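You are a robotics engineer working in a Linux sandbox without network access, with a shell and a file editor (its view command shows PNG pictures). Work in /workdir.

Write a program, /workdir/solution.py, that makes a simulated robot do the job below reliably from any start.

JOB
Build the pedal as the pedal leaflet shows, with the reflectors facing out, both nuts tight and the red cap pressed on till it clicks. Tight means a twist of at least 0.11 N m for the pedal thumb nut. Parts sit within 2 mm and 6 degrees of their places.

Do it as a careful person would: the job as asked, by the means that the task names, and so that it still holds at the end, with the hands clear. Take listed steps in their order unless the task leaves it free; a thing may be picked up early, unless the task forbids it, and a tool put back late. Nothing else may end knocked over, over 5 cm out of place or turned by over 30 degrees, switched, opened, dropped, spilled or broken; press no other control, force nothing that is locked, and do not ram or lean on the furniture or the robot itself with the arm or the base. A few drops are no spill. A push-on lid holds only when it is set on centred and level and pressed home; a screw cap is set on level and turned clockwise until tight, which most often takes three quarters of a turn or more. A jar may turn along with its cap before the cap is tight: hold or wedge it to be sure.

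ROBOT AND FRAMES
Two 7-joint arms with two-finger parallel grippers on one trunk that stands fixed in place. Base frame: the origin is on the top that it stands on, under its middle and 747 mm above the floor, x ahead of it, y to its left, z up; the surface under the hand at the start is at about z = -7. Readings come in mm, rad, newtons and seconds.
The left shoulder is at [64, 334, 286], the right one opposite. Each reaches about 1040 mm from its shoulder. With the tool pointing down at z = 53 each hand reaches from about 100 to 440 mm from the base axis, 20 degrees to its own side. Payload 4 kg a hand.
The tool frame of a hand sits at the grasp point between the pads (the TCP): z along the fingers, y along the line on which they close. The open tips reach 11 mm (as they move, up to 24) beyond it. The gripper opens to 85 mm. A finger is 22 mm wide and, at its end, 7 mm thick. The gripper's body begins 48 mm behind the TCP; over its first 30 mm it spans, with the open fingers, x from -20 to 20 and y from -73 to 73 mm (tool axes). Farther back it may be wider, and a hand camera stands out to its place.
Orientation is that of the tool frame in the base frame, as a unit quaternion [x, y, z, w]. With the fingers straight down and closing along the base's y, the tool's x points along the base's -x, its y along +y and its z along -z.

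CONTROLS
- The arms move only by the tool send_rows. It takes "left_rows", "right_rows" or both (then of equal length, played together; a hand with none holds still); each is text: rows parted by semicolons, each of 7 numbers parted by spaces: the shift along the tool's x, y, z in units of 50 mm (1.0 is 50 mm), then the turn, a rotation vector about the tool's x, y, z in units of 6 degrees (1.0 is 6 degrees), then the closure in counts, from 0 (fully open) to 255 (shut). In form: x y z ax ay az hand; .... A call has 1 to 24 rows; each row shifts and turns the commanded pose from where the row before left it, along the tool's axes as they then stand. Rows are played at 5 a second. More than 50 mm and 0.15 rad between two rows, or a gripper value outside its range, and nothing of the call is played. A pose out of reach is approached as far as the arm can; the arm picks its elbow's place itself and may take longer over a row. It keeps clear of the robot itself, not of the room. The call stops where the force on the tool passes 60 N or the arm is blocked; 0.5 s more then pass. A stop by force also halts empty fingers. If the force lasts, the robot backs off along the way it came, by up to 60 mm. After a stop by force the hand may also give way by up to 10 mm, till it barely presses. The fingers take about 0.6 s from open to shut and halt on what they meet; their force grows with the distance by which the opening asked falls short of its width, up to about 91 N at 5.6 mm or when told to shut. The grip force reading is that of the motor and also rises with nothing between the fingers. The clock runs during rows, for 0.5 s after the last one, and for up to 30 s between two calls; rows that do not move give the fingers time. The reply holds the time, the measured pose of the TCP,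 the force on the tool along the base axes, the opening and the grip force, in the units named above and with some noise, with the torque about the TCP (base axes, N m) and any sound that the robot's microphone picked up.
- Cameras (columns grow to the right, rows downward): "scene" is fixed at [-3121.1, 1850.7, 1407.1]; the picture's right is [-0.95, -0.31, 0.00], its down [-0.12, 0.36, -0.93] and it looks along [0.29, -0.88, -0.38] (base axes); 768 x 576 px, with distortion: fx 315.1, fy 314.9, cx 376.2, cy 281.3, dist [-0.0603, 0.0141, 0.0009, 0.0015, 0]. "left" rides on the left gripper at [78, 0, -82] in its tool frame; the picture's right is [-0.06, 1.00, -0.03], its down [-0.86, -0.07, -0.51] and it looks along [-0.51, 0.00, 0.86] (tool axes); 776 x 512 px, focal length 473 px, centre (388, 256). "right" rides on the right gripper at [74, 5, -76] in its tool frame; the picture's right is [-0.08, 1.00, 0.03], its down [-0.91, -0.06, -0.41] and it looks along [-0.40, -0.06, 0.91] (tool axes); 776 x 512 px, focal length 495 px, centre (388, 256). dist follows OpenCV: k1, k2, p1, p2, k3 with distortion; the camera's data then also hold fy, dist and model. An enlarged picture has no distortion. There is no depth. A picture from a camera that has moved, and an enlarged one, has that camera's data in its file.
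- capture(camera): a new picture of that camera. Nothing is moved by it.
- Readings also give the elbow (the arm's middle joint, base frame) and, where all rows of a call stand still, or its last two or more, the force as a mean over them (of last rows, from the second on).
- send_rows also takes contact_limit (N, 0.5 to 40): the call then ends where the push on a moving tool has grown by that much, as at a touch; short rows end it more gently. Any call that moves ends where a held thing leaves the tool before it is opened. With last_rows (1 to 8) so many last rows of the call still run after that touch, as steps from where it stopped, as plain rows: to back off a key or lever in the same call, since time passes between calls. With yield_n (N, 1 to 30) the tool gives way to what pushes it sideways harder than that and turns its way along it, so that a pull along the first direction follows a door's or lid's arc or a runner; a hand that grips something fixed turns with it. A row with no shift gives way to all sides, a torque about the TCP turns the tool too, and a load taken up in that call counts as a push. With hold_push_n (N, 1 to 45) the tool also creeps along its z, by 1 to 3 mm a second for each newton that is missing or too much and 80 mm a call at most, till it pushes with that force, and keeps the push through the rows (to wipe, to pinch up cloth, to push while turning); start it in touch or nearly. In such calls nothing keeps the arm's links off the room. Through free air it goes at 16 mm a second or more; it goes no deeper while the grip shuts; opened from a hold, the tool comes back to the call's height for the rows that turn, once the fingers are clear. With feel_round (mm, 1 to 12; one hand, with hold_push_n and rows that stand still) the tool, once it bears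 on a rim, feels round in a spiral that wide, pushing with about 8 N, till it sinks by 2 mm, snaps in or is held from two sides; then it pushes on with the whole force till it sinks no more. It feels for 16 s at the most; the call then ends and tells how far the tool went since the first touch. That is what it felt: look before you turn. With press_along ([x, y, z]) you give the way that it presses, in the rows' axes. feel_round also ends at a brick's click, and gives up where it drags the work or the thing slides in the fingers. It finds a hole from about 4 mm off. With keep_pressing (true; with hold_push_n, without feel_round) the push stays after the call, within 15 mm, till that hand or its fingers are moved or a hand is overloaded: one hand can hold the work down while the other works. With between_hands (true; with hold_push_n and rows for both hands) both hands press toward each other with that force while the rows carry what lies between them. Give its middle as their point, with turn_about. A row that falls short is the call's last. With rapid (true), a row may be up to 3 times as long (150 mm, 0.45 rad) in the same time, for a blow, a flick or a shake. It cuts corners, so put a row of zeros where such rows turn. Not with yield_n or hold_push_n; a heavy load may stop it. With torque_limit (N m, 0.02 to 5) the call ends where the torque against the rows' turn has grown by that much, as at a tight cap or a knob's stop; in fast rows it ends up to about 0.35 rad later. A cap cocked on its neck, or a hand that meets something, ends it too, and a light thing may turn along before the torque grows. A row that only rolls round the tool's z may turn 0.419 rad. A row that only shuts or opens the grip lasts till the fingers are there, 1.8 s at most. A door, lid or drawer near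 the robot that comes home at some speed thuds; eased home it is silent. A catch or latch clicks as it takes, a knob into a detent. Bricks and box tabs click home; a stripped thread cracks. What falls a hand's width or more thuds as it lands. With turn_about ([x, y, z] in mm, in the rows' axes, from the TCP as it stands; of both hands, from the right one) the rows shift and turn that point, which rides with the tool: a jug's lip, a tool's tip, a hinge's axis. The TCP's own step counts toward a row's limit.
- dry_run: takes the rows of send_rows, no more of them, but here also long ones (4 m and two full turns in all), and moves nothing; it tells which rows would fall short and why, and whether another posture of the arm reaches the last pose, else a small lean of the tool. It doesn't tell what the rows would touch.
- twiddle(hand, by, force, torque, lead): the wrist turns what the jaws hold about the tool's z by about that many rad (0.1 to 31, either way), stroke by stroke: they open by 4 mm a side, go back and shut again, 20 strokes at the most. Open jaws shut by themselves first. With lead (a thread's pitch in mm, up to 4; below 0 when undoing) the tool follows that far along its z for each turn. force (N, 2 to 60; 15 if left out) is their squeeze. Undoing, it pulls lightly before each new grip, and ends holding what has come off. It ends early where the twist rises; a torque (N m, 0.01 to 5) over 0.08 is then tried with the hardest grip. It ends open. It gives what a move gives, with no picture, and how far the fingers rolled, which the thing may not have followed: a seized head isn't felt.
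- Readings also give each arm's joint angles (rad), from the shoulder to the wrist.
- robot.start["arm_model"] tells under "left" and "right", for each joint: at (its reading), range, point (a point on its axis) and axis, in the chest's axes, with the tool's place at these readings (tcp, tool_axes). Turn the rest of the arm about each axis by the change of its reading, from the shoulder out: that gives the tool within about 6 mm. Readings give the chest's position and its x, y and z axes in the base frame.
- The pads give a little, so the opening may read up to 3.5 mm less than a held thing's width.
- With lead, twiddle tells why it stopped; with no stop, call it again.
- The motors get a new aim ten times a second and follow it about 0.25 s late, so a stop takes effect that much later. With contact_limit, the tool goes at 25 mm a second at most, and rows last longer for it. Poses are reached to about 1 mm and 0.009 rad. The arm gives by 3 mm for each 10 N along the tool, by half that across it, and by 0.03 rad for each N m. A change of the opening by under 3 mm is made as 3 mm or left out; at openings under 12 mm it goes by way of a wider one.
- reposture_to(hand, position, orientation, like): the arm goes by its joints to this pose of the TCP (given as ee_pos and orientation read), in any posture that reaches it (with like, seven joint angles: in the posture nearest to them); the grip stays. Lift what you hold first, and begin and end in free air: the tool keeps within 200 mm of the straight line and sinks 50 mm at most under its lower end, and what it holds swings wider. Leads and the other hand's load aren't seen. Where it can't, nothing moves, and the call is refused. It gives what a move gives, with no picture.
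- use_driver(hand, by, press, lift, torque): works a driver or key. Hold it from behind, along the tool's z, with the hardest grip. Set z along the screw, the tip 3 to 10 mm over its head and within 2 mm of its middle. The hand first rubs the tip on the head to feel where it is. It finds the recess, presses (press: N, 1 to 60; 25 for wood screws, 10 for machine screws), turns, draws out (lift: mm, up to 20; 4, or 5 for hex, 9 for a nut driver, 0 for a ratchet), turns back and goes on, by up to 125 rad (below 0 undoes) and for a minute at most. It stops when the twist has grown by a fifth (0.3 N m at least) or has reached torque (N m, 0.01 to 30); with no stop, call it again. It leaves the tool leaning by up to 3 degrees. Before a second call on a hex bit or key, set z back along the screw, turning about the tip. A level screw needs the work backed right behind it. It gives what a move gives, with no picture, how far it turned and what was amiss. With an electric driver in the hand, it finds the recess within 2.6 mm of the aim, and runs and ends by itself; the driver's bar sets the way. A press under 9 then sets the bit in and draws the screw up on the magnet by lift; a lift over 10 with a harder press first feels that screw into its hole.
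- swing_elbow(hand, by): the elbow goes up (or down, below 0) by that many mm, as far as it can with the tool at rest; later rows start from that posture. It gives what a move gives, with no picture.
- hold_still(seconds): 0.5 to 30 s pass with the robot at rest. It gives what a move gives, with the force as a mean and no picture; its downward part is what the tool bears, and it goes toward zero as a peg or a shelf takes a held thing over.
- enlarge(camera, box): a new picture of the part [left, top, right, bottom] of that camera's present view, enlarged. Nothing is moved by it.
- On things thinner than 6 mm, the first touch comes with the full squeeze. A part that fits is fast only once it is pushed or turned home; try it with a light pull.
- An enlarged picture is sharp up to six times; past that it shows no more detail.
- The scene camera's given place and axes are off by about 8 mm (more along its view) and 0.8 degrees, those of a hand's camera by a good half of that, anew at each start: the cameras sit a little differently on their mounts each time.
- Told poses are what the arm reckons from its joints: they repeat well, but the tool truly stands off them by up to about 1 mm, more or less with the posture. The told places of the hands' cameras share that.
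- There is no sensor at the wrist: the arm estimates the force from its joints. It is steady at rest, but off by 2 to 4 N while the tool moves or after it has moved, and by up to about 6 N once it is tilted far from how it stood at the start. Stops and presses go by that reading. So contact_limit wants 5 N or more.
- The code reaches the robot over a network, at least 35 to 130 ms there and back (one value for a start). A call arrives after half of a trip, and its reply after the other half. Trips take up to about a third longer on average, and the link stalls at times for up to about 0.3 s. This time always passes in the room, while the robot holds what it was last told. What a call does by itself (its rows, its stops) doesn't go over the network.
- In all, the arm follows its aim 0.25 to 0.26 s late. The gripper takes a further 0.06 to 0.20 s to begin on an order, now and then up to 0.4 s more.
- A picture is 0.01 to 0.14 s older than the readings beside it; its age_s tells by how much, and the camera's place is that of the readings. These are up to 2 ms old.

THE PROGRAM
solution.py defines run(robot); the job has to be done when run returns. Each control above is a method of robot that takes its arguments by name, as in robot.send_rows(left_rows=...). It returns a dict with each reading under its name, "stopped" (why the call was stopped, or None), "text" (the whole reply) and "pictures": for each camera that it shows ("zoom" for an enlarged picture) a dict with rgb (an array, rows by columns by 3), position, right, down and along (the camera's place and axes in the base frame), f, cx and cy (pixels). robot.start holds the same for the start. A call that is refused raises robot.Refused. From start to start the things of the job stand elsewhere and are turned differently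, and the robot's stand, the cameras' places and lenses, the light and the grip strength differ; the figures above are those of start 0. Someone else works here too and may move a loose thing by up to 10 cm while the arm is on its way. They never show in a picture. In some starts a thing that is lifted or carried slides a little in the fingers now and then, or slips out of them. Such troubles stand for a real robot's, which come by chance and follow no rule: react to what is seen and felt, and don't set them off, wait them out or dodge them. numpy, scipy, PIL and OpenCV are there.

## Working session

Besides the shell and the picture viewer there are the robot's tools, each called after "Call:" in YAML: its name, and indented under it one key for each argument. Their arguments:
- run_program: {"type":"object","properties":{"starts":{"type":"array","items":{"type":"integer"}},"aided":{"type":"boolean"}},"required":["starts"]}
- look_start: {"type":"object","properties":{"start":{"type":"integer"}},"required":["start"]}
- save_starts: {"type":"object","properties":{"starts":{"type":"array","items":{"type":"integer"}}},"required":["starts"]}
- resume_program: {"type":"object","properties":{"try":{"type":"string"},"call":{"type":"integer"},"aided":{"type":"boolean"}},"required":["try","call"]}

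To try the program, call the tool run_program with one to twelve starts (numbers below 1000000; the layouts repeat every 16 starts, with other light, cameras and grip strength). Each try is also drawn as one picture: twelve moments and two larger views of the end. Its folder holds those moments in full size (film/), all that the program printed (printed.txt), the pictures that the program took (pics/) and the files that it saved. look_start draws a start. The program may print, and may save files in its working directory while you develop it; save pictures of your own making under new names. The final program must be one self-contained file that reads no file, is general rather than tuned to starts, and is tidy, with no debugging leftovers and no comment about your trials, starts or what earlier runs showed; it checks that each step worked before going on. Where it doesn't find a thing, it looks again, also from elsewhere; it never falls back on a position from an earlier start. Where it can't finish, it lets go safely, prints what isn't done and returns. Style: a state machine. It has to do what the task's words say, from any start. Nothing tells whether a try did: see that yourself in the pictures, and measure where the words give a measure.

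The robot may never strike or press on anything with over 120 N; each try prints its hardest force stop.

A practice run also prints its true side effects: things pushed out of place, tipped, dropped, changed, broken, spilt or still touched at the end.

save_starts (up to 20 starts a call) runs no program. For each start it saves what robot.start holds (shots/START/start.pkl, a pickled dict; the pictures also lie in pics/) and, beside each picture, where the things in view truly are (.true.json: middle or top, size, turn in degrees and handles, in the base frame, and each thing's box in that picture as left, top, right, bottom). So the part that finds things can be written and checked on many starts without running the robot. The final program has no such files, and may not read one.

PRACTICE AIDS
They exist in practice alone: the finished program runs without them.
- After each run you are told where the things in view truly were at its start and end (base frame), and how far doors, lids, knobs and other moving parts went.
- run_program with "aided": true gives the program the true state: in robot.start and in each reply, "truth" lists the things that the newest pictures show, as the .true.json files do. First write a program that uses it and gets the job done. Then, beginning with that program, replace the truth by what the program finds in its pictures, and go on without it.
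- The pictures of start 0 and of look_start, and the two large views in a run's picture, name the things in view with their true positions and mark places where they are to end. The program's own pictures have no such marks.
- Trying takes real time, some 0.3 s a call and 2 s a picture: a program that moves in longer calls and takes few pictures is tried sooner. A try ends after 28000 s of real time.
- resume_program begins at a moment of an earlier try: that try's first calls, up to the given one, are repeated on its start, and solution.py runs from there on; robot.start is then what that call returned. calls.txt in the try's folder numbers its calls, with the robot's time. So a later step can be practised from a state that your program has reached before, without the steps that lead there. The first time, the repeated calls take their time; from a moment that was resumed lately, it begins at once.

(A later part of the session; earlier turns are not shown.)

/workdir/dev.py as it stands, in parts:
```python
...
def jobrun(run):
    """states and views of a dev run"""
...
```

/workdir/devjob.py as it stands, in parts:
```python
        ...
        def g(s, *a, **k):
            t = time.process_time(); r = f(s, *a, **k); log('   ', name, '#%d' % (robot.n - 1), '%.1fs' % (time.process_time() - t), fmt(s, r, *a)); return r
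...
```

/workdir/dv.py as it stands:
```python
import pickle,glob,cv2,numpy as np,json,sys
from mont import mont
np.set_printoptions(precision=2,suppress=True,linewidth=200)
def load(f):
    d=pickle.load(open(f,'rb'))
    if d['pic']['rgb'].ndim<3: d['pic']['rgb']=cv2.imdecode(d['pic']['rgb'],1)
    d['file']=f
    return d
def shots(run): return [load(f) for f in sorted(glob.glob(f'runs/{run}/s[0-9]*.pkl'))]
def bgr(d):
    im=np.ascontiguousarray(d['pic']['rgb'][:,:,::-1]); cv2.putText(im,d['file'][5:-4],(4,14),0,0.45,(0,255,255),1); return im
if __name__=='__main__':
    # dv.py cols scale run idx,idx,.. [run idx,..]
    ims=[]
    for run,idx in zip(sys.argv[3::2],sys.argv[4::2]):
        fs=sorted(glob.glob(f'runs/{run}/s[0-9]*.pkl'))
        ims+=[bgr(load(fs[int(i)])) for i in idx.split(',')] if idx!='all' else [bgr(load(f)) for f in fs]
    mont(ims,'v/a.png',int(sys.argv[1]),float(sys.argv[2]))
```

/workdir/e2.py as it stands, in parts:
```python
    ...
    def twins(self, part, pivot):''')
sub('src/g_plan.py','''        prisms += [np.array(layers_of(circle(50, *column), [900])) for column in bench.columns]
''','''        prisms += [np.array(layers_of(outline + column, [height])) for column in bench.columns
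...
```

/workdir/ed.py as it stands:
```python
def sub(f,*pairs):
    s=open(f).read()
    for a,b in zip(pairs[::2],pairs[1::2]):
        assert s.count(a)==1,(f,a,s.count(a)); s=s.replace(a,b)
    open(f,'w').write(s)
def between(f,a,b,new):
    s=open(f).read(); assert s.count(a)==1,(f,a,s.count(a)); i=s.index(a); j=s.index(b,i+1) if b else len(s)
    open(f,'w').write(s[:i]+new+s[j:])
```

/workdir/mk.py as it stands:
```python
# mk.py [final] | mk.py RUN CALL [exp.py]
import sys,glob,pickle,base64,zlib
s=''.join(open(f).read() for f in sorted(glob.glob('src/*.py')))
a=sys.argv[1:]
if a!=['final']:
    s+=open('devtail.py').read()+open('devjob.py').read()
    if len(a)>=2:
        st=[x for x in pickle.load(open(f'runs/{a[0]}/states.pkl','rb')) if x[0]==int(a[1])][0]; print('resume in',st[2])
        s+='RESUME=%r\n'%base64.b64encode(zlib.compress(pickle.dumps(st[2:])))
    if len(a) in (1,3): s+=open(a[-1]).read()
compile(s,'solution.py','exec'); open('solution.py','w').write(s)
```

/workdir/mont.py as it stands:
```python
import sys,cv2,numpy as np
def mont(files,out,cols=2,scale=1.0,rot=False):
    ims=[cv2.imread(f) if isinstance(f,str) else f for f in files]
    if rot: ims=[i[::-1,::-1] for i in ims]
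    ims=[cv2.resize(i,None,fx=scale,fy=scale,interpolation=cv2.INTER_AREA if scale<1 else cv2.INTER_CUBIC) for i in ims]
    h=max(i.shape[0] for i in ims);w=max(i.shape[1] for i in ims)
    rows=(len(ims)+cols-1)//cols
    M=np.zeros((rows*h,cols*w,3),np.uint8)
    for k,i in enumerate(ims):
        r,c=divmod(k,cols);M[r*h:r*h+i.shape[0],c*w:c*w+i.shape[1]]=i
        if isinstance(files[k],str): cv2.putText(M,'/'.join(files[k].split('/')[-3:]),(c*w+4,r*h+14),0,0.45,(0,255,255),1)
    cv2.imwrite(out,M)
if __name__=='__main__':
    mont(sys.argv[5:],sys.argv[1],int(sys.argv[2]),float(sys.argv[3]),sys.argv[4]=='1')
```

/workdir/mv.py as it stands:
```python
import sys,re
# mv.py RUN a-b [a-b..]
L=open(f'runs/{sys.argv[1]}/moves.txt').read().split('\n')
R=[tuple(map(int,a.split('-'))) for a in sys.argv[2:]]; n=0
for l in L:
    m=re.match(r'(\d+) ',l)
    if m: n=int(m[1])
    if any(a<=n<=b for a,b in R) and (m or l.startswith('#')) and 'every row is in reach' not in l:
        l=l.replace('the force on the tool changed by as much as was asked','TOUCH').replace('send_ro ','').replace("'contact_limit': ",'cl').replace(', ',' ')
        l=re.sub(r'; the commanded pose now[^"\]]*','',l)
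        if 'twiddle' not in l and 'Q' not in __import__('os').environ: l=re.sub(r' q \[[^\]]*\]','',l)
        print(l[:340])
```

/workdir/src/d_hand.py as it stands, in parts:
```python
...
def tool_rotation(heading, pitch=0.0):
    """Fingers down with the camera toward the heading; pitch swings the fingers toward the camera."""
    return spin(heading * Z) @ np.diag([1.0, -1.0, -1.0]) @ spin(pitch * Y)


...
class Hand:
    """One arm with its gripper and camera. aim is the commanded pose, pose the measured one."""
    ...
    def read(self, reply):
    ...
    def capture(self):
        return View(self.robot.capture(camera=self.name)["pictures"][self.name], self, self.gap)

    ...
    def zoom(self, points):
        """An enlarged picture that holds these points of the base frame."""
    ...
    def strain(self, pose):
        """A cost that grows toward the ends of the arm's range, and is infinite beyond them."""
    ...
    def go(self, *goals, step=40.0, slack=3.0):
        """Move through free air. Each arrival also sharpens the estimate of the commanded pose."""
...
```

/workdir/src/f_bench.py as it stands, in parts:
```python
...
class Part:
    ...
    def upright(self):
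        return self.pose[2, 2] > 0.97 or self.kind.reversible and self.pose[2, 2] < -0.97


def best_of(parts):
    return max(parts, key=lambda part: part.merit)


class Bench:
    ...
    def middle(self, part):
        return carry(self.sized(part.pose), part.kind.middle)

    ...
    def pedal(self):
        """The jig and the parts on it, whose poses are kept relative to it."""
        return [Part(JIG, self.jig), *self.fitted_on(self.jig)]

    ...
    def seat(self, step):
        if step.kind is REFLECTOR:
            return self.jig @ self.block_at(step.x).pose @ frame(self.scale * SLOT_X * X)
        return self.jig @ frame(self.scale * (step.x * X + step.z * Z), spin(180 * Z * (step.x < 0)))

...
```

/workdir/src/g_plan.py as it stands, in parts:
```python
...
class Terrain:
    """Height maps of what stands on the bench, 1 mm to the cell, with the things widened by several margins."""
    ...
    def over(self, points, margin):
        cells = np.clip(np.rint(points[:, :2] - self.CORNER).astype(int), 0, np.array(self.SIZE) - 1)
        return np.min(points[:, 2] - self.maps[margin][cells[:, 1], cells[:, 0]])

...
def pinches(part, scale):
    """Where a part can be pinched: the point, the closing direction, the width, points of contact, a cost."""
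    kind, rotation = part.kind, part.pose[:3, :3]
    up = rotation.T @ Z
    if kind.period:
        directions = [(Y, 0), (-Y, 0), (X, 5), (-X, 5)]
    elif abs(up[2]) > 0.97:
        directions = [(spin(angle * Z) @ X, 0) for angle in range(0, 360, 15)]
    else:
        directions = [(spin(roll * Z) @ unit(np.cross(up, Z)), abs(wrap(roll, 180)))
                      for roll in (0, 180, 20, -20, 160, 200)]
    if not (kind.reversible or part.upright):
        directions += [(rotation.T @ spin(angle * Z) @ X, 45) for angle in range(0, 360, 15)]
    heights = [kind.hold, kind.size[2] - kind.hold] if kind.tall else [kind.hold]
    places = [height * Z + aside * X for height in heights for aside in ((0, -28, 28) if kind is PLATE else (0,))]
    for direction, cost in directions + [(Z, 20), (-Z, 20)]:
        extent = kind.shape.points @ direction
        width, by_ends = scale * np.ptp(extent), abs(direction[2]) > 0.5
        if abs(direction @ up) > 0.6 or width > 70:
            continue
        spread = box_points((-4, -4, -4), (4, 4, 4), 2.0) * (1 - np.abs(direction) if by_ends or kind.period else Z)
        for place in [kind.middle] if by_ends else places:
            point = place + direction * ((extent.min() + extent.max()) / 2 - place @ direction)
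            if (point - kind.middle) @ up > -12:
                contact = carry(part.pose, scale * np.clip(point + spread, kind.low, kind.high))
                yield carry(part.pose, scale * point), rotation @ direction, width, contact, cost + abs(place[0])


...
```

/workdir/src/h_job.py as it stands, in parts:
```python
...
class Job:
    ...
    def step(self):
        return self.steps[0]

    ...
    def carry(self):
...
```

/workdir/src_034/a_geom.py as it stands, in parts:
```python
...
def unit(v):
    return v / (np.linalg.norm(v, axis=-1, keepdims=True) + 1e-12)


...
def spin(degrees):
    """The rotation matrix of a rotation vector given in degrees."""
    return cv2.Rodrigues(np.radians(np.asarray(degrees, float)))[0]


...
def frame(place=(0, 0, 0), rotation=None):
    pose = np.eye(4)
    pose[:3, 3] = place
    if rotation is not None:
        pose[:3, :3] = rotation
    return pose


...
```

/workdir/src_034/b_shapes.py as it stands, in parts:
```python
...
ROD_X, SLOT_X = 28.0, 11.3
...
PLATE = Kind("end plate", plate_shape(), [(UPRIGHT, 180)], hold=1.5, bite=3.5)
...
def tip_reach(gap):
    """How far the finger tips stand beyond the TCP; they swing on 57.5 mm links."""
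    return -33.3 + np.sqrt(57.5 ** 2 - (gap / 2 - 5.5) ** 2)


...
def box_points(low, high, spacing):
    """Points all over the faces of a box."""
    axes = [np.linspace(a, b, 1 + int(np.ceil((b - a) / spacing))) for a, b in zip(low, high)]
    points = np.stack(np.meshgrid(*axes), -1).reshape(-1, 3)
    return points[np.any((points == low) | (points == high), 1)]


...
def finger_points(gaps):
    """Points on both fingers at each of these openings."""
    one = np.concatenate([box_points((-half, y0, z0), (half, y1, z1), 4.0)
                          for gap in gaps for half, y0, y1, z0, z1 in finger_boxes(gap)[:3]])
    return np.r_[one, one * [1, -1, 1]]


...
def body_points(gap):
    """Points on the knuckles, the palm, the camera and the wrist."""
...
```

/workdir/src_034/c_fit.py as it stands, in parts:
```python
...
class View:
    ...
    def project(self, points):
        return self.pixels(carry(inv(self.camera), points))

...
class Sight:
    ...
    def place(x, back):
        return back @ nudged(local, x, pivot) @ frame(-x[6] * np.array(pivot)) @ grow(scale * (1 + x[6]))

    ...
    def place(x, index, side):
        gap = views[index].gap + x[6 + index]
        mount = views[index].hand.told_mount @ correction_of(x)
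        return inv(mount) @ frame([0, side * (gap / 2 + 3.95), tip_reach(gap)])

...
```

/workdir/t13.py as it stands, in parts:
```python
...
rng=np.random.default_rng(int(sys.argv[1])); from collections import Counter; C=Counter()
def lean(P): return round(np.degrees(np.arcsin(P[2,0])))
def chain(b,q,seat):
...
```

```bash
cd /workdir && grep -n "force on the tool pass\|60 N\|hardest\|leant on" runs/037_start3*/moves.txt runs/037_start4*/moves.txt | sed -E "s/runs\///; s/\/moves.txt:[0-9]+//; s/q \[[^]]*\]//" | cut -c1-250 | head; python3 lg.py 037_start44 | grep -A6 "^second tread" | cut -c1-170; python3 lg.py 037_start38 | grep -B5 -A3 "met something" | cut -c1-170; n=$(ls runs/037_start44/s*.pkl | grep -v states | wc -l); python3 dv.py 2 0.8 037_start44 $((n-2)),$((n-1))
```

```text
037_start38:292 t492 send_ro r 15 216 {'hold_push_n': 45, 'press_along': [0.007140236361618682, 0.0010017525671159235, 0.9999740064204145]} [254.7, 2.8, 132.0] F [-0.2, -0.5, 2.6] g 9.4 1.5  ['stops so far: 1, the hardest at 71 N', 'stopped in row 6 
037_start38:293 t494 send_ro r 4 216  [254.8, 2.5, 163.4] F [-0.5, -0.7, -2.0] g 12.2 0.1  ['stops so far: 1, the hardest at 71 N']
037_start38:295 t496 send_ro r 7 75  [254.0, 1.6, 167.3] F [0.8, -0.6, -2.3] g 59.8 0.0  ['stops so far: 1, the hardest at 71 N']
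037_start38:298 t501 send_ro r 13 161  [225.4, 187.5, 162.3] F [-1.0, -0.5, -2.5] g 31.1 0.1  ['stops so far: 1, the hardest at 71 N']
037_start38:300 t502 send_ro r 4 161  [224.3, 187.9, 109.7] F [-1.4, -0.7, -0.3] g 31.1 0.1  ['stops so far: 1, the hardest at 71 N']
037_start38:302 t505 send_ro r 8 161 {'contact_limit': 8} [225.2, 188.3, 71.5] F [0.2, -0.6, -1.4] g 31.1 0.1  ['stops so far: 1, the hardest at 71 N']
037_start38:303 t506 send_ro r 1 209  [225.2, 188.2, 71.5] F [-0.7, -0.9, -0.6] g 18.9 14.0  ['stops so far: 1, the hardest at 71 N']
037_start38:304 t507 send_ro r 4 209  [224.6, 188.2, 116.9] F [0.0, 1.0, -2.1] g 18.9 14.0  ['stops so far: 1, the hardest at 71 N']
037_start38:305 t508 send_ro r 2 209  [224.8, 188.6, 117.1] F [0.4, -0.6, -0.6] g 18.9 14.6  ['stops so far: 1, the hardest at 71 N']
037_start38:306 t510 send_ro r 1 167  [224.8, 188.6, 117.1] F [0.3, -0.6, -0.3] g 29.7 0.1  ['stops so far: 1, the hardest at 71 N']
second tread block t532: PICK@294
       plan right [102.27 25.2 62.84] head12 pitch-10 w25.3 open37 cost8 STAGE pur10.7
       >> TEST DROP
       >> pick: the tread block slipped out as it was lifted
   RECOV@306 INSPE@307
       study #61 3.3s tread block m0.56 [122.63 11.04 6.71] yaw-1.7 tilt[ -1.7 -57.3] | err[-0.2 0.1 -0.3] yaw-2 tilt90
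   PICK@314
       study #123 0.9s end plate m0.80 [ 337.76 -238.23 18.65] yaw75.8 tilt[ 0. -0.] | err[-0.2 -0.2 1.1] yaw76 tilt0
   PICK@601 CARRY@612
       find_in_hand #126 0.0s end plate m0.77 d[0.04 0. 0.26] r[-0.02 0.14 0.41] | err[-0.9 2.1 0.8] yaw83 tilt0 sz-0.019
   INSER@615 CHECK@620
red cap t1030: PICK@623
       >> pick: the fingers met something on their way to the red cap
   RECOV@629 INSPE@631
       study #131 1.1s red cap m0.84 [ 326.46 -369.14 -5.74] yaw-0.0 tilt[-0. 0.] | err[-0.5 0.9 -0.4] yaw-131 tilt0
   PICK@638
```

View /workdir/v/a.png

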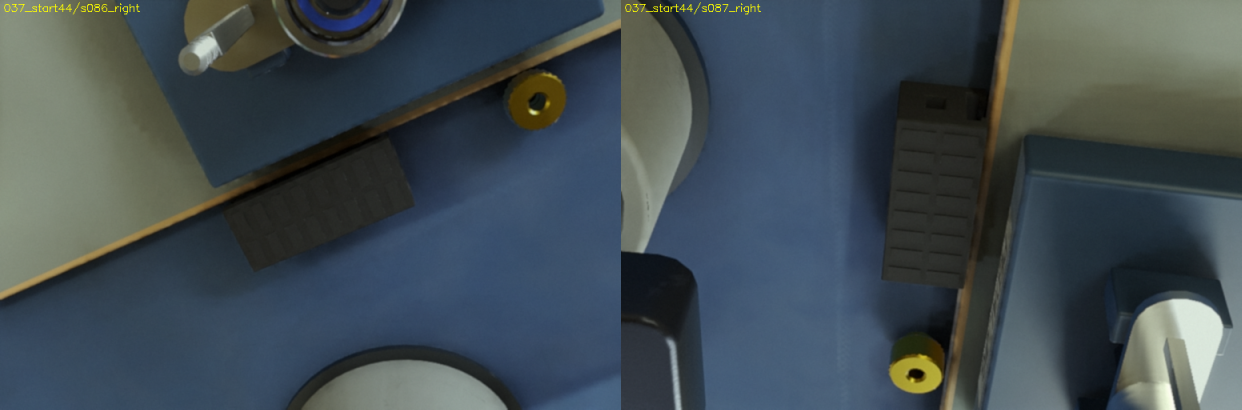

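```bash
cd /workdir && python3 mv.py 037_start38 284-293 623-629 | cut -c1-330 | sed -E "s/'press_along': \[[^]]*\]//"; grep -l "hardest at" runs/0[23]*/moves.txt; python3 - <<'E'
from ed import *
sub('src/g_plan.py','''    heights = [kind.hold, kind.size[2] - kind.hold] if kind.tall else [kind.hold]
    places = [height * Z + aside * X for height in heights for aside in ((0, -28, 28) if kind is PLATE else (0,))]
''','''    places = [(kind.hold * Z, 0)]
    if kind.tall:
        places += [((kind.size[2] - kind.hold) * Z, 0), ((kind.size[2] + 2) * Z, 70), (-2 * Z, 70)]
    if kind is PLATE:
        places += [(kind.hold * Z + aside * X, 28) for aside in (-ROD_X, ROD_X)]
''','for place in [kind.middle] if by_ends else places:','for place, extra in [(kind.middle, 0)] if by_ends else places:','cost + abs(place[0])','cost + extra')
E
cat > t14.py <<'E'
exec(open('dev.py').read())
S,at,view=jobrun(sys.argv[1]); j=at(int(sys.argv[2])); b=j.bench; print(j.state)
s=open('t13.py').read(); hands=j.hands; exec(s[s.index('def lean'):s.index('S,at')])
for h in hands: h.barred=[]
p=j.part or best_of(q for q in b.loose if q.kind is j.step.kind)
b.loose.remove(p); print(b.middle(p),chain(b,p,b.seat(j.step)))
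E
python3 t14.py 037_start44 66
```

```text
284 t482 r 12 212 {cl7} [254.3 0.9 136.4] F [2.3 -0.5 -1.2] g 18.5 19.5 
285 t483 r 2 212 {cl10} [254.4 1.1 132.3] F [-0.8 -1.4 2.2] g 17.8 19.5 
286 t484 r 1 176  [254.3 0.9 131.3] F [-1.0 0.5 -1.1] g 26.2 0.1 
287 t486 r 4 176  [253.9 0.7 164.1] F [-1.0 -1.3 -3.1] g 26.2 0.0 
# PRESS
289 t487 r 3 176  [254.0 0.6 163.8] F [-0.9 -1.3 -3.1] g 26.2 0.1 
290 t488 r 1 216  [253.9 1.1 163.9] F [0.3 -1.0 -2.1] g 13.3 0.0 
291 t491 r 9 216 {cl7} [254.3 1.4 138.0] F [0.0 0.7 -0.5] g 13.3 0.7 ["stopped in row 9 (right hand): TOUCH"]
292 t492 r 15 216 {'hold_push_n': 45 } [254.7 2.8 132.0] F [-0.2 -0.5 2.6] g 9.4 1.5 ['stops so far: 1 the hardest at 71 N' 'stopped in row 6 (right hand): the force on the tool passed its limit at 71 N (the readings are from after the stop); the comma
293 t494 r 4 216  [254.8 2.5 163.4] F [-0.5 -0.7 -2.0] g 12.2 0.1 ['stops so far: 1 the hardest at 71 N']
# CHECK
623 enlarge pic 127
# CHOOSE
# PICK
625 t1036 r 21 185  [328.0 -376.4 164.9] F [-1.0 -1.0 -2.3] g 23.4 0.1 ['stops so far: 1 the hardest at 71 N']
626 enlarge pic 128
627 t1039 r 8 185  [327.3 -375.3 44.4] F [1.9 -0.5 -1.7] g 23.4 0.0 ['stops so far: 1 the hardest at 71 N']
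628 enlarge pic 129
629 t1041 r 6 185 {cl8} [328.1 -375.4 27.3] F [0.4 -1.6 -1.0] g 23.4 0.2 ['stops so far: 1 the hardest at 71 N' "stopped in row 6 (right hand): TOUCH"]
# RECOVER
runs/037_start38/moves.txt
inspect
[121.71 -19.76   7.  ] ('FAIL', '0.1s ')
```

```bash
cd /workdir && cat >> t14.py <<'E'
if len(sys.argv)>3:
    ter=Terrain(b,b.pedal()+b.loose)
    for point,closing,width,contact,cost in pinches(p,b.scale):
        fingers = unit(closing * closing[2] - Z); upright = np.c_[np.cross(closing, fingers), closing, fingers]; out=[]
        for pitch in (-38,-20,0,20,45):
            rot=upright@spin(pitch*Y); c=frame(point+(p.kind.bite-tip_reach(width))*rot[:,2],rot); g=(int(width),int(width+6))
            out.append('%d: f%.0f b%.0f s%.0f'%(pitch,ter.over(carry(c,finger_points(g)),1),ter.over(carry(c,body_points(g[1])),7),min(h.strain(c) for h in hands)))
        print(point.round(),closing.round(1),cost,' | '.join(out))
E
python3 t14.py 037_start44 66 1
```

```text
inspect
[121.71 -19.76   7.  ] ('FAIL', '0.1s ')
[123. -41.   7.] [ 1. -0. -0.] 5 -38: f-29 b-70 s0 | -20: f-27 b-75 s0 | 0: f-29 b-73 s7 | 20: f-28 b-76 sinf | 45: f-29 b-699 sinf
[124.   1.   7.] [ 1. -0. -0.] 5 -38: f-29 b1 s0 | -20: f-26 b5 s0 | 0: f-25 b3 s5 | 20: f-27 b-82 sinf | 45: f-29 b-93 sinf
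[123. -53.   7.] [ 1. -0. -0.] 75 -38: f-34 b-82 s0 | -20: f-32 b-79 s0 | 0: f-31 b-73 s7 | 20: f-33 b-82 sinf | 45: f-34 b-710 sinf
[125.  13.   7.] [ 1. -0. -0.] 75 -38: f-19 b1 s0 | -20: f-22 b9 s0 | 0: f-25 b3 s4 | 20: f-24 b-75 sinf | 45: f-24 b-100 sinf
[123. -41.   7.] [-1.  0.  0.] 5 -38: f-29 b-642 s0 | -20: f-28 b-76 s0 | 0: f-29 b-73 s3 | 20: f-27 b-75 sinf | 45: f-29 b-72 sinf
[124.   1.   7.] [-1.  0.  0.] 5 -38: f-29 b-88 s0 | -20: f-27 b-82 s0 | 0: f-25 b3 s5 | 20: f-26 b5 sinf | 45: f-29 b4 sinf
[123. -53.   7.] [-1.  0.  0.] 75 -38: f-34 b-658 s0 | -20: f-33 b-82 s0 | 0: f-31 b-73 s2 | 20: f-32 b-79 sinf | 45: f-34 b-79 sinf
[125.  13.   7.] [-1.  0.  0.] 75 -38: f-23 b-95 s0 | -20: f-24 b-75 s0 | 0: f-25 b3 s5 | 20: f-22 b9 sinf | 45: f-18 b-656 sinf
[122. -20.   7.] [-0. -1.  0.] 20 -38: f-7 b-72 s0 | -20: f-3 b-61 s1 | 0: f-1 b-39 s5 | 20: f-3 b-827 s59 | 45: f-4 b-864 sinf
[122. -20.   7.] [ 0.  1. -0.] 20 -38: f-4 b-894 s117 | -20: f-3 b-854 s51 | 0: f-1 b-815 s6 | 20: f-3 b-785 s9 | 45: f-13 b-87 s13
```

```bash
cd /workdir && python3 - <<'E'
from ed import *
sub('src/g_plan.py','''    places = [(kind.hold * Z, 0)]
    if kind.tall:
        places += [((kind.size[2] - kind.hold) * Z, 0), ((kind.size[2] + 2) * Z, 70), (-2 * Z, 70)]
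    if kind is PLATE:
        places += [(kind.hold * Z + aside * X, 28) for aside in (-ROD_X, ROD_X)]
''','''    heights = [kind.hold, kind.size[2] - kind.hold] if kind.tall else [kind.hold]
    places = [height * Z + aside * X for height in heights for aside in ((0, -28, 28) if kind is PLATE else (0,))]
''','for place, extra in [(kind.middle, 0)] if by_ends else places:','for place in [kind.middle] if by_ends else places:','cost + extra','cost + abs(place[0])')
E
cat > t16.py <<'E'
exec(open('dev.py').read())
ims=[]
for run in ['037_start35','037_start37','037_start42','037_start44','036_start68','036_start48','031_start45','031_start46']:
    S,at,view=jobrun(run); j=at(0); best=None
    for i in (0,2,4,12):
        v=view(i,j); T=[t for t in v.d['truth'] or [] if t['name']=='pedal leaflet']
        if T:
            c=v.project(np.array(T[0]['centre'])); d=abs(c[0]-388)
            if best is None or d<best[0]: best=d,v
    ims.append(np.ascontiguousarray(best[1].rgb[:300,:,::-1]))
mont(ims,'v/a.png',2,1)
E
python3 t16.py
```

```text
(no output)
```

View /workdir/v/a.png

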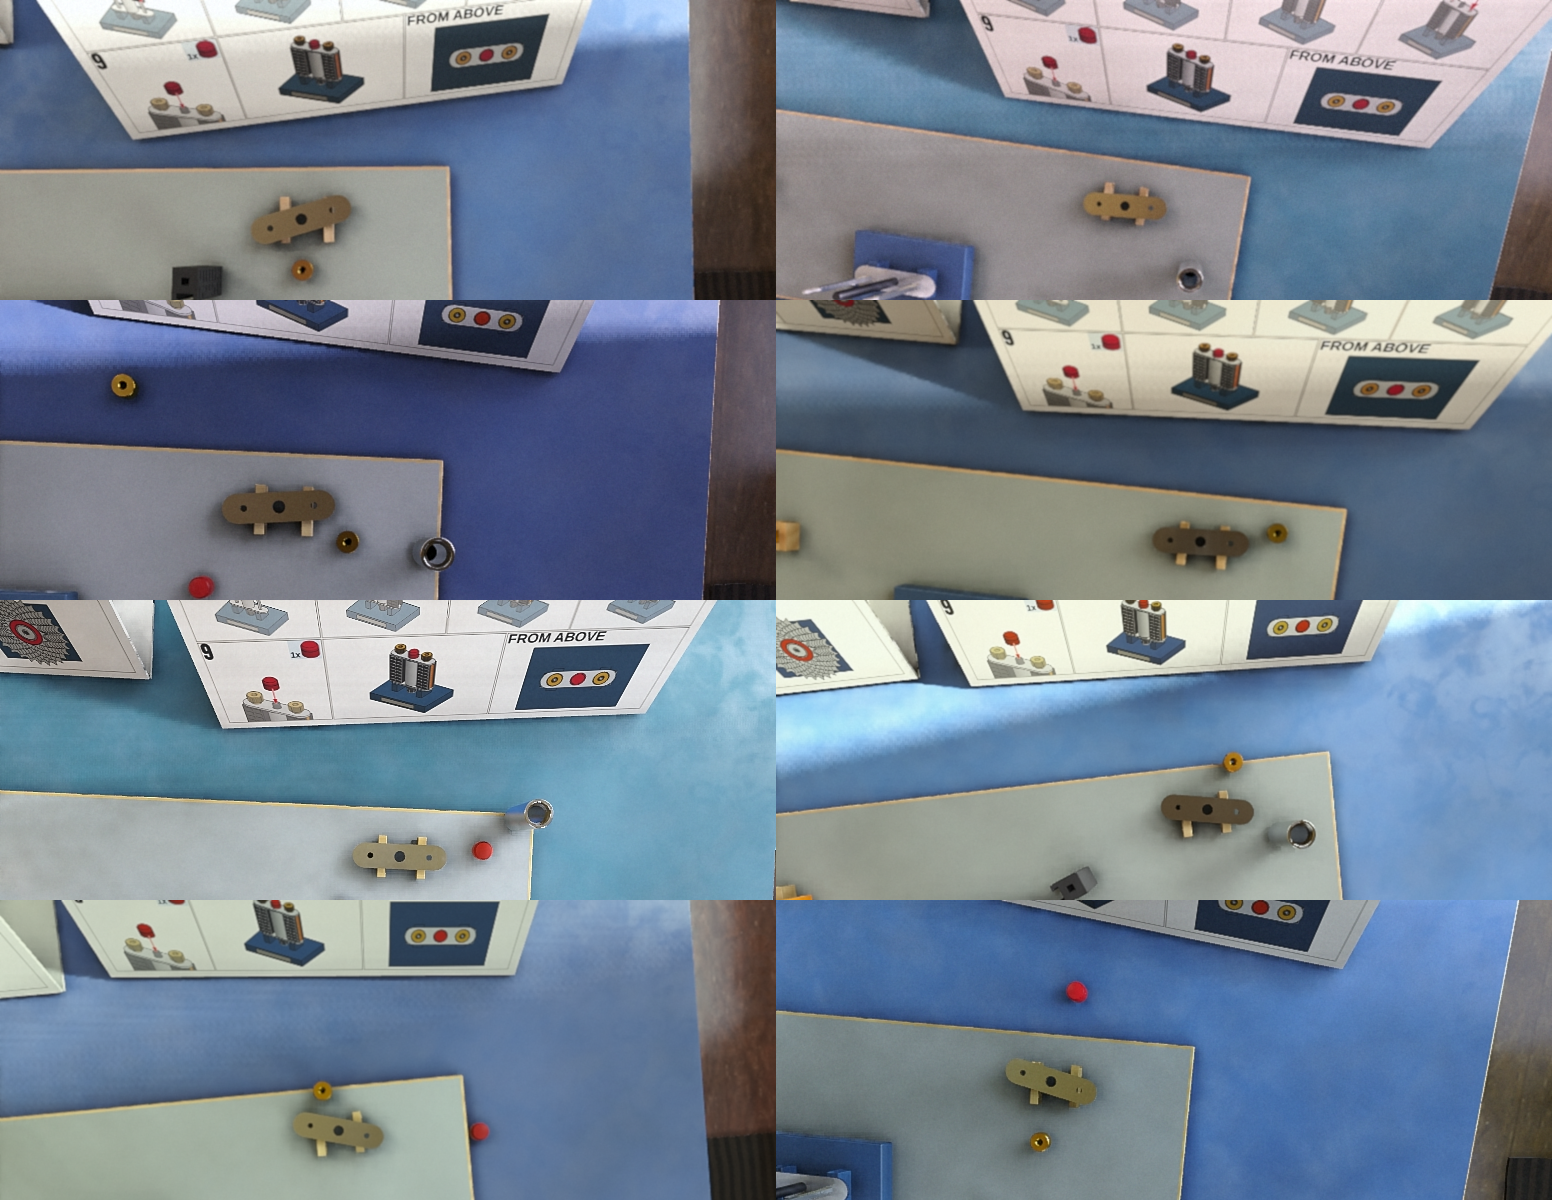

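```bash
cd /workdir && cat > leaf.py <<'E'
def run(robot):
    h=Hand(robot,'right'); h.go(frame([300,-330,400],tool_rotation(0,50)))
    v=h.zoom(box_points((470,-500,0),(620,-60,230),400)); cv2.imwrite('leaf.png',h.capture().rgb[:,:,::-1])
E
python3 mk.py leaf.py
```

```text
(no output)
```

Call:
run_program:
  starts: [2,3,5,9,27,46]
  aided: true

```text
start 2: the program ran to its end; ended at 7 s after 4 calls; force stops 0; side effects: none; picture: runs/038_start2/film.png
truly, at the start (base frame, mm): pedal end plate middle [345.0, -131.0, 15.0], turned -95.0 degrees; pedal leaflet middle [615.0, -169.0, 123.0], turned -90.0 degrees; cassette leaflet middle [609.0, 312.0, 123.0], turned -90.0 degrees; pedal board middle [294.0, 84.0, 5.0], turned -90.0 degrees; pedal spindle in its jig middle [243.0, 84.0, 58.0], turned -90.0 degrees
truly, at the end (base frame, mm): pedal end plate middle [345.0, -131.0, 15.0], turned -95.0 degrees; dust cap middle [302.0, -317.0, -2.0], turned 59.0 degrees; cassette leaflet middle [609.0, 312.0, 123.0], turned -90.0 degrees; pedal board middle [294.0, 84.0, 5.0], turned -90.0 degrees; pedal spindle in its jig middle [243.0, 84.0, 58.0], turned -90.0 degrees; pedal leaflet middle [615.0, -169.0, 123.0], turned -90.0 degrees

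start 3: the program ran to its end; ended at 7 s after 4 calls; force stops 0; side effects: none; picture: runs/038_start3/film.png
truly, at the start (base frame, mm): rubber tread block middle [292.0, -152.0, 41.0], turned -177.0 degrees; pedal end plate middle [352.0, -229.0, 23.0], turned 112.0 degrees; pedal thumb nut middle [308.0, -234.0, 16.0], turned 97.0 degrees; cassette leaflet middle [556.0, 249.0, 123.0], turned -84.0 degrees; pedal leaflet middle [546.0, -244.0, 123.0], turned -77.0 degrees; pedal board middle [268.0, -12.0, 11.0], turned -84.0 degrees; pedal spindle in its jig middle [213.0, -18.0, 69.0], turned -84.0 degrees
truly, at the end (base frame, mm): pedal bearing middle [217.0, -248.0, 20.0], turned -73.0 degrees; pedal end plate middle [352.0, -229.0, 23.0], turned 112.0 degrees; pedal thumb nut middle [308.0, -234.0, 16.0], turned 97.0 degrees; dust cap middle [260.0, -306.0, 16.0], turned -45.0 degrees; cassette leaflet middle [556.0, 249.0, 123.0], turned -84.0 degrees; pedal board middle [268.0, -12.0, 11.0], turned -84.0 degrees; pedal leaflet middle [546.0, -244.0, 123.0], turned -77.0 degrees; pedal spindle in its jig middle [213.0, -18.0, 69.0], turned -84.0 degrees; bicycle bell middle [767.0, 152.0, 45.0], turned 16.0 degrees

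start 5: the program ran to its end; ended at 7 s after 4 calls; force stops 0; side effects: none; picture: runs/038_start5/film.png
truly, at the start (base frame, mm): pedal reflector middle [309.0, 251.0, 33.0], turned 81.0 degrees; rubber tread block middle [380.0, 219.0, 34.0], turned 57.0 degrees; pedal reflector middle [315.0, 198.0, 33.0], turned 78.0 degrees; pedal end plate middle [316.0, -211.0, 17.0], turned 91.0 degrees; pedal leaflet middle [505.0, -293.0, 128.0], turned -92.0 degrees; pedal spindle in its jig middle [221.0, 11.0, 60.0], turned -93.0 degrees; pedal board middle [272.0, 8.0, 6.0], turned -93.0 degrees; cassette leaflet middle [598.0, 221.0, 128.0], turned -93.0 degrees
truly, at the end (base frame, mm): pedal barrel middle [256.0, -282.0, 34.0], turned 121.0 degrees; pedal reflector middle [309.0, 251.0, 33.0], turned 81.0 degrees; rubber tread block middle [380.0, 219.0, 34.0], turned 57.0 degrees; pedal reflector middle [315.0, 198.0, 33.0], turned 78.0 degrees; pedal end plate middle [316.0, -211.0, 17.0], turned 91.0 degrees; pedal spindle in its jig middle [221.0, 11.0, 60.0], turned -93.0 degrees; pedal board middle [272.0, 8.0, 6.0], turned -93.0 degrees; cassette leaflet middle [598.0, 221.0, 128.0], turned -93.0 degrees; pedal leaflet middle [505.0, -293.0, 128.0], turned -92.0 degrees

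start 9: the program ran to its end; ended at 7 s after 4 calls; force stops 0; side effects: none; picture: runs/038_start9/film.png
truly, at the start (base frame, mm): pedal barrel middle [224.0, -300.0, 36.0], turned 41.0 degrees; rubber tread block middle [113.0, 93.0, 25.0], turned -111.0 degrees; rubber tread block middle [379.0, -175.0, 25.0], turned 152.0 degrees; pedal end plate middle [290.0, -287.0, 18.0], turned -87.0 degrees; pedal thumb nut middle [248.0, -222.0, 12.0], turned 113.0 degrees; dust cap middle [362.0, -305.0, 1.0], turned 135.0 degrees; pedal leaflet middle [515.0, -321.0, 130.0], turned -97.0 degrees; cassette leaflet middle [586.0, 136.0, 130.0], turned -95.0 degrees; pedal board middle [253.0, -66.0, 7.0], turned -95.0 degrees; pedal spindle in its jig middle [201.0, -61.0, 62.0], turned -95.0 degrees
truly, at the end (base frame, mm): rubber tread block middle [113.0, 93.0, 25.0], turned -111.0 degrees; rubber tread block middle [379.0, -175.0, 25.0], turned 152.0 degrees; pedal end plate middle [290.0, -287.0, 18.0], turned -87.0 degrees; dust cap middle [362.0, -305.0, 1.0], turned 135.0 degrees; cassette leaflet middle [586.0, 136.0, 130.0], turned -95.0 degrees; pedal leaflet middle [515.0, -321.0, 130.0], turned -97.0 degrees; pedal board middle [253.0, -66.0, 7.0], turned -95.0 degrees; bicycle bell middle [759.0, 16.0, 42.0], turned -23.0 degrees; pedal spindle in its jig middle [201.0, -61.0, 62.0], turned -95.0 degrees

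start 27: the program ran to its end; ended at 7 s after 4 calls; force stops 0; side effects: none; picture: runs/038_start27/film.png
truly, at the start (base frame, mm): pedal leaflet middle [531.0, -237.0, 119.0], turned -96.0 degrees; cassette leaflet middle [588.0, 284.0, 119.0], turned -92.0 degrees; pedal board middle [268.0, 63.0, 4.0], turned -92.0 degrees; pedal spindle in its jig middle [216.0, 64.0, 58.0], turned -92.0 degrees
truly, at the end (base frame, mm): pedal end plate middle [320.0, -151.0, 15.0], turned 90.0 degrees; cassette leaflet middle [588.0, 284.0, 119.0], turned -92.0 degrees; pedal board middle [268.0, 63.0, 4.0], turned -92.0 degrees; pedal spindle in its jig middle [216.0, 64.0, 58.0], turned -92.0 degrees; pedal leaflet middle [531.0, -237.0, 119.0], turned -96.0 degrees

start 46: the program ran to its end; ended at 8 s after 4 calls; force stops 0; side effects: none; picture: runs/038_start46/film.png
truly, at the start (base frame, mm): rubber tread block middle [396.0, 271.0, 34.0], turned -92.0 degrees; rubber tread block middle [351.0, 273.0, 34.0], turned 97.0 degrees; dust cap middle [412.0, -171.0, 0.0], turned -61.0 degrees; cassette leaflet middle [619.0, 270.0, 125.0], turned -95.0 degrees; pedal leaflet middle [565.0, -219.0, 125.0], turned -101.0 degrees; pedal board middle [288.0, 65.0, 6.0], turned -95.0 degrees; pedal spindle in its jig middle [237.0, 69.0, 60.0], turned -95.0 degrees
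truly, at the end (base frame, mm): rubber tread block middle [396.0, 271.0, 34.0], turned -92.0 degrees; rubber tread block middle [351.0, 273.0, 34.0], turned 97.0 degrees; pedal end plate middle [332.0, -151.0, 17.0], turned -107.0 degrees; dust cap middle [412.0, -171.0, 0.0], turned -61.0 degrees; cassette leaflet middle [619.0, 270.0, 125.0], turned -95.0 degrees; pedal board middle [288.0, 65.0, 6.0], turned -95.0 degrees; pedal spindle in its jig middle [237.0, 69.0, 60.0], turned -95.0 degrees; pedal leaflet middle [565.0, -219.0, 125.0], turned -101.0 degrees
```

```bash
cd /workdir && python3 -c "
import glob,cv2
from mont import mont
mont([cv2.imread(f) for f in sorted(glob.glob('runs/038*/leaf.png'))],'v/a.png',2,1)"; python3 mk.py
```

```text
(no output)
```

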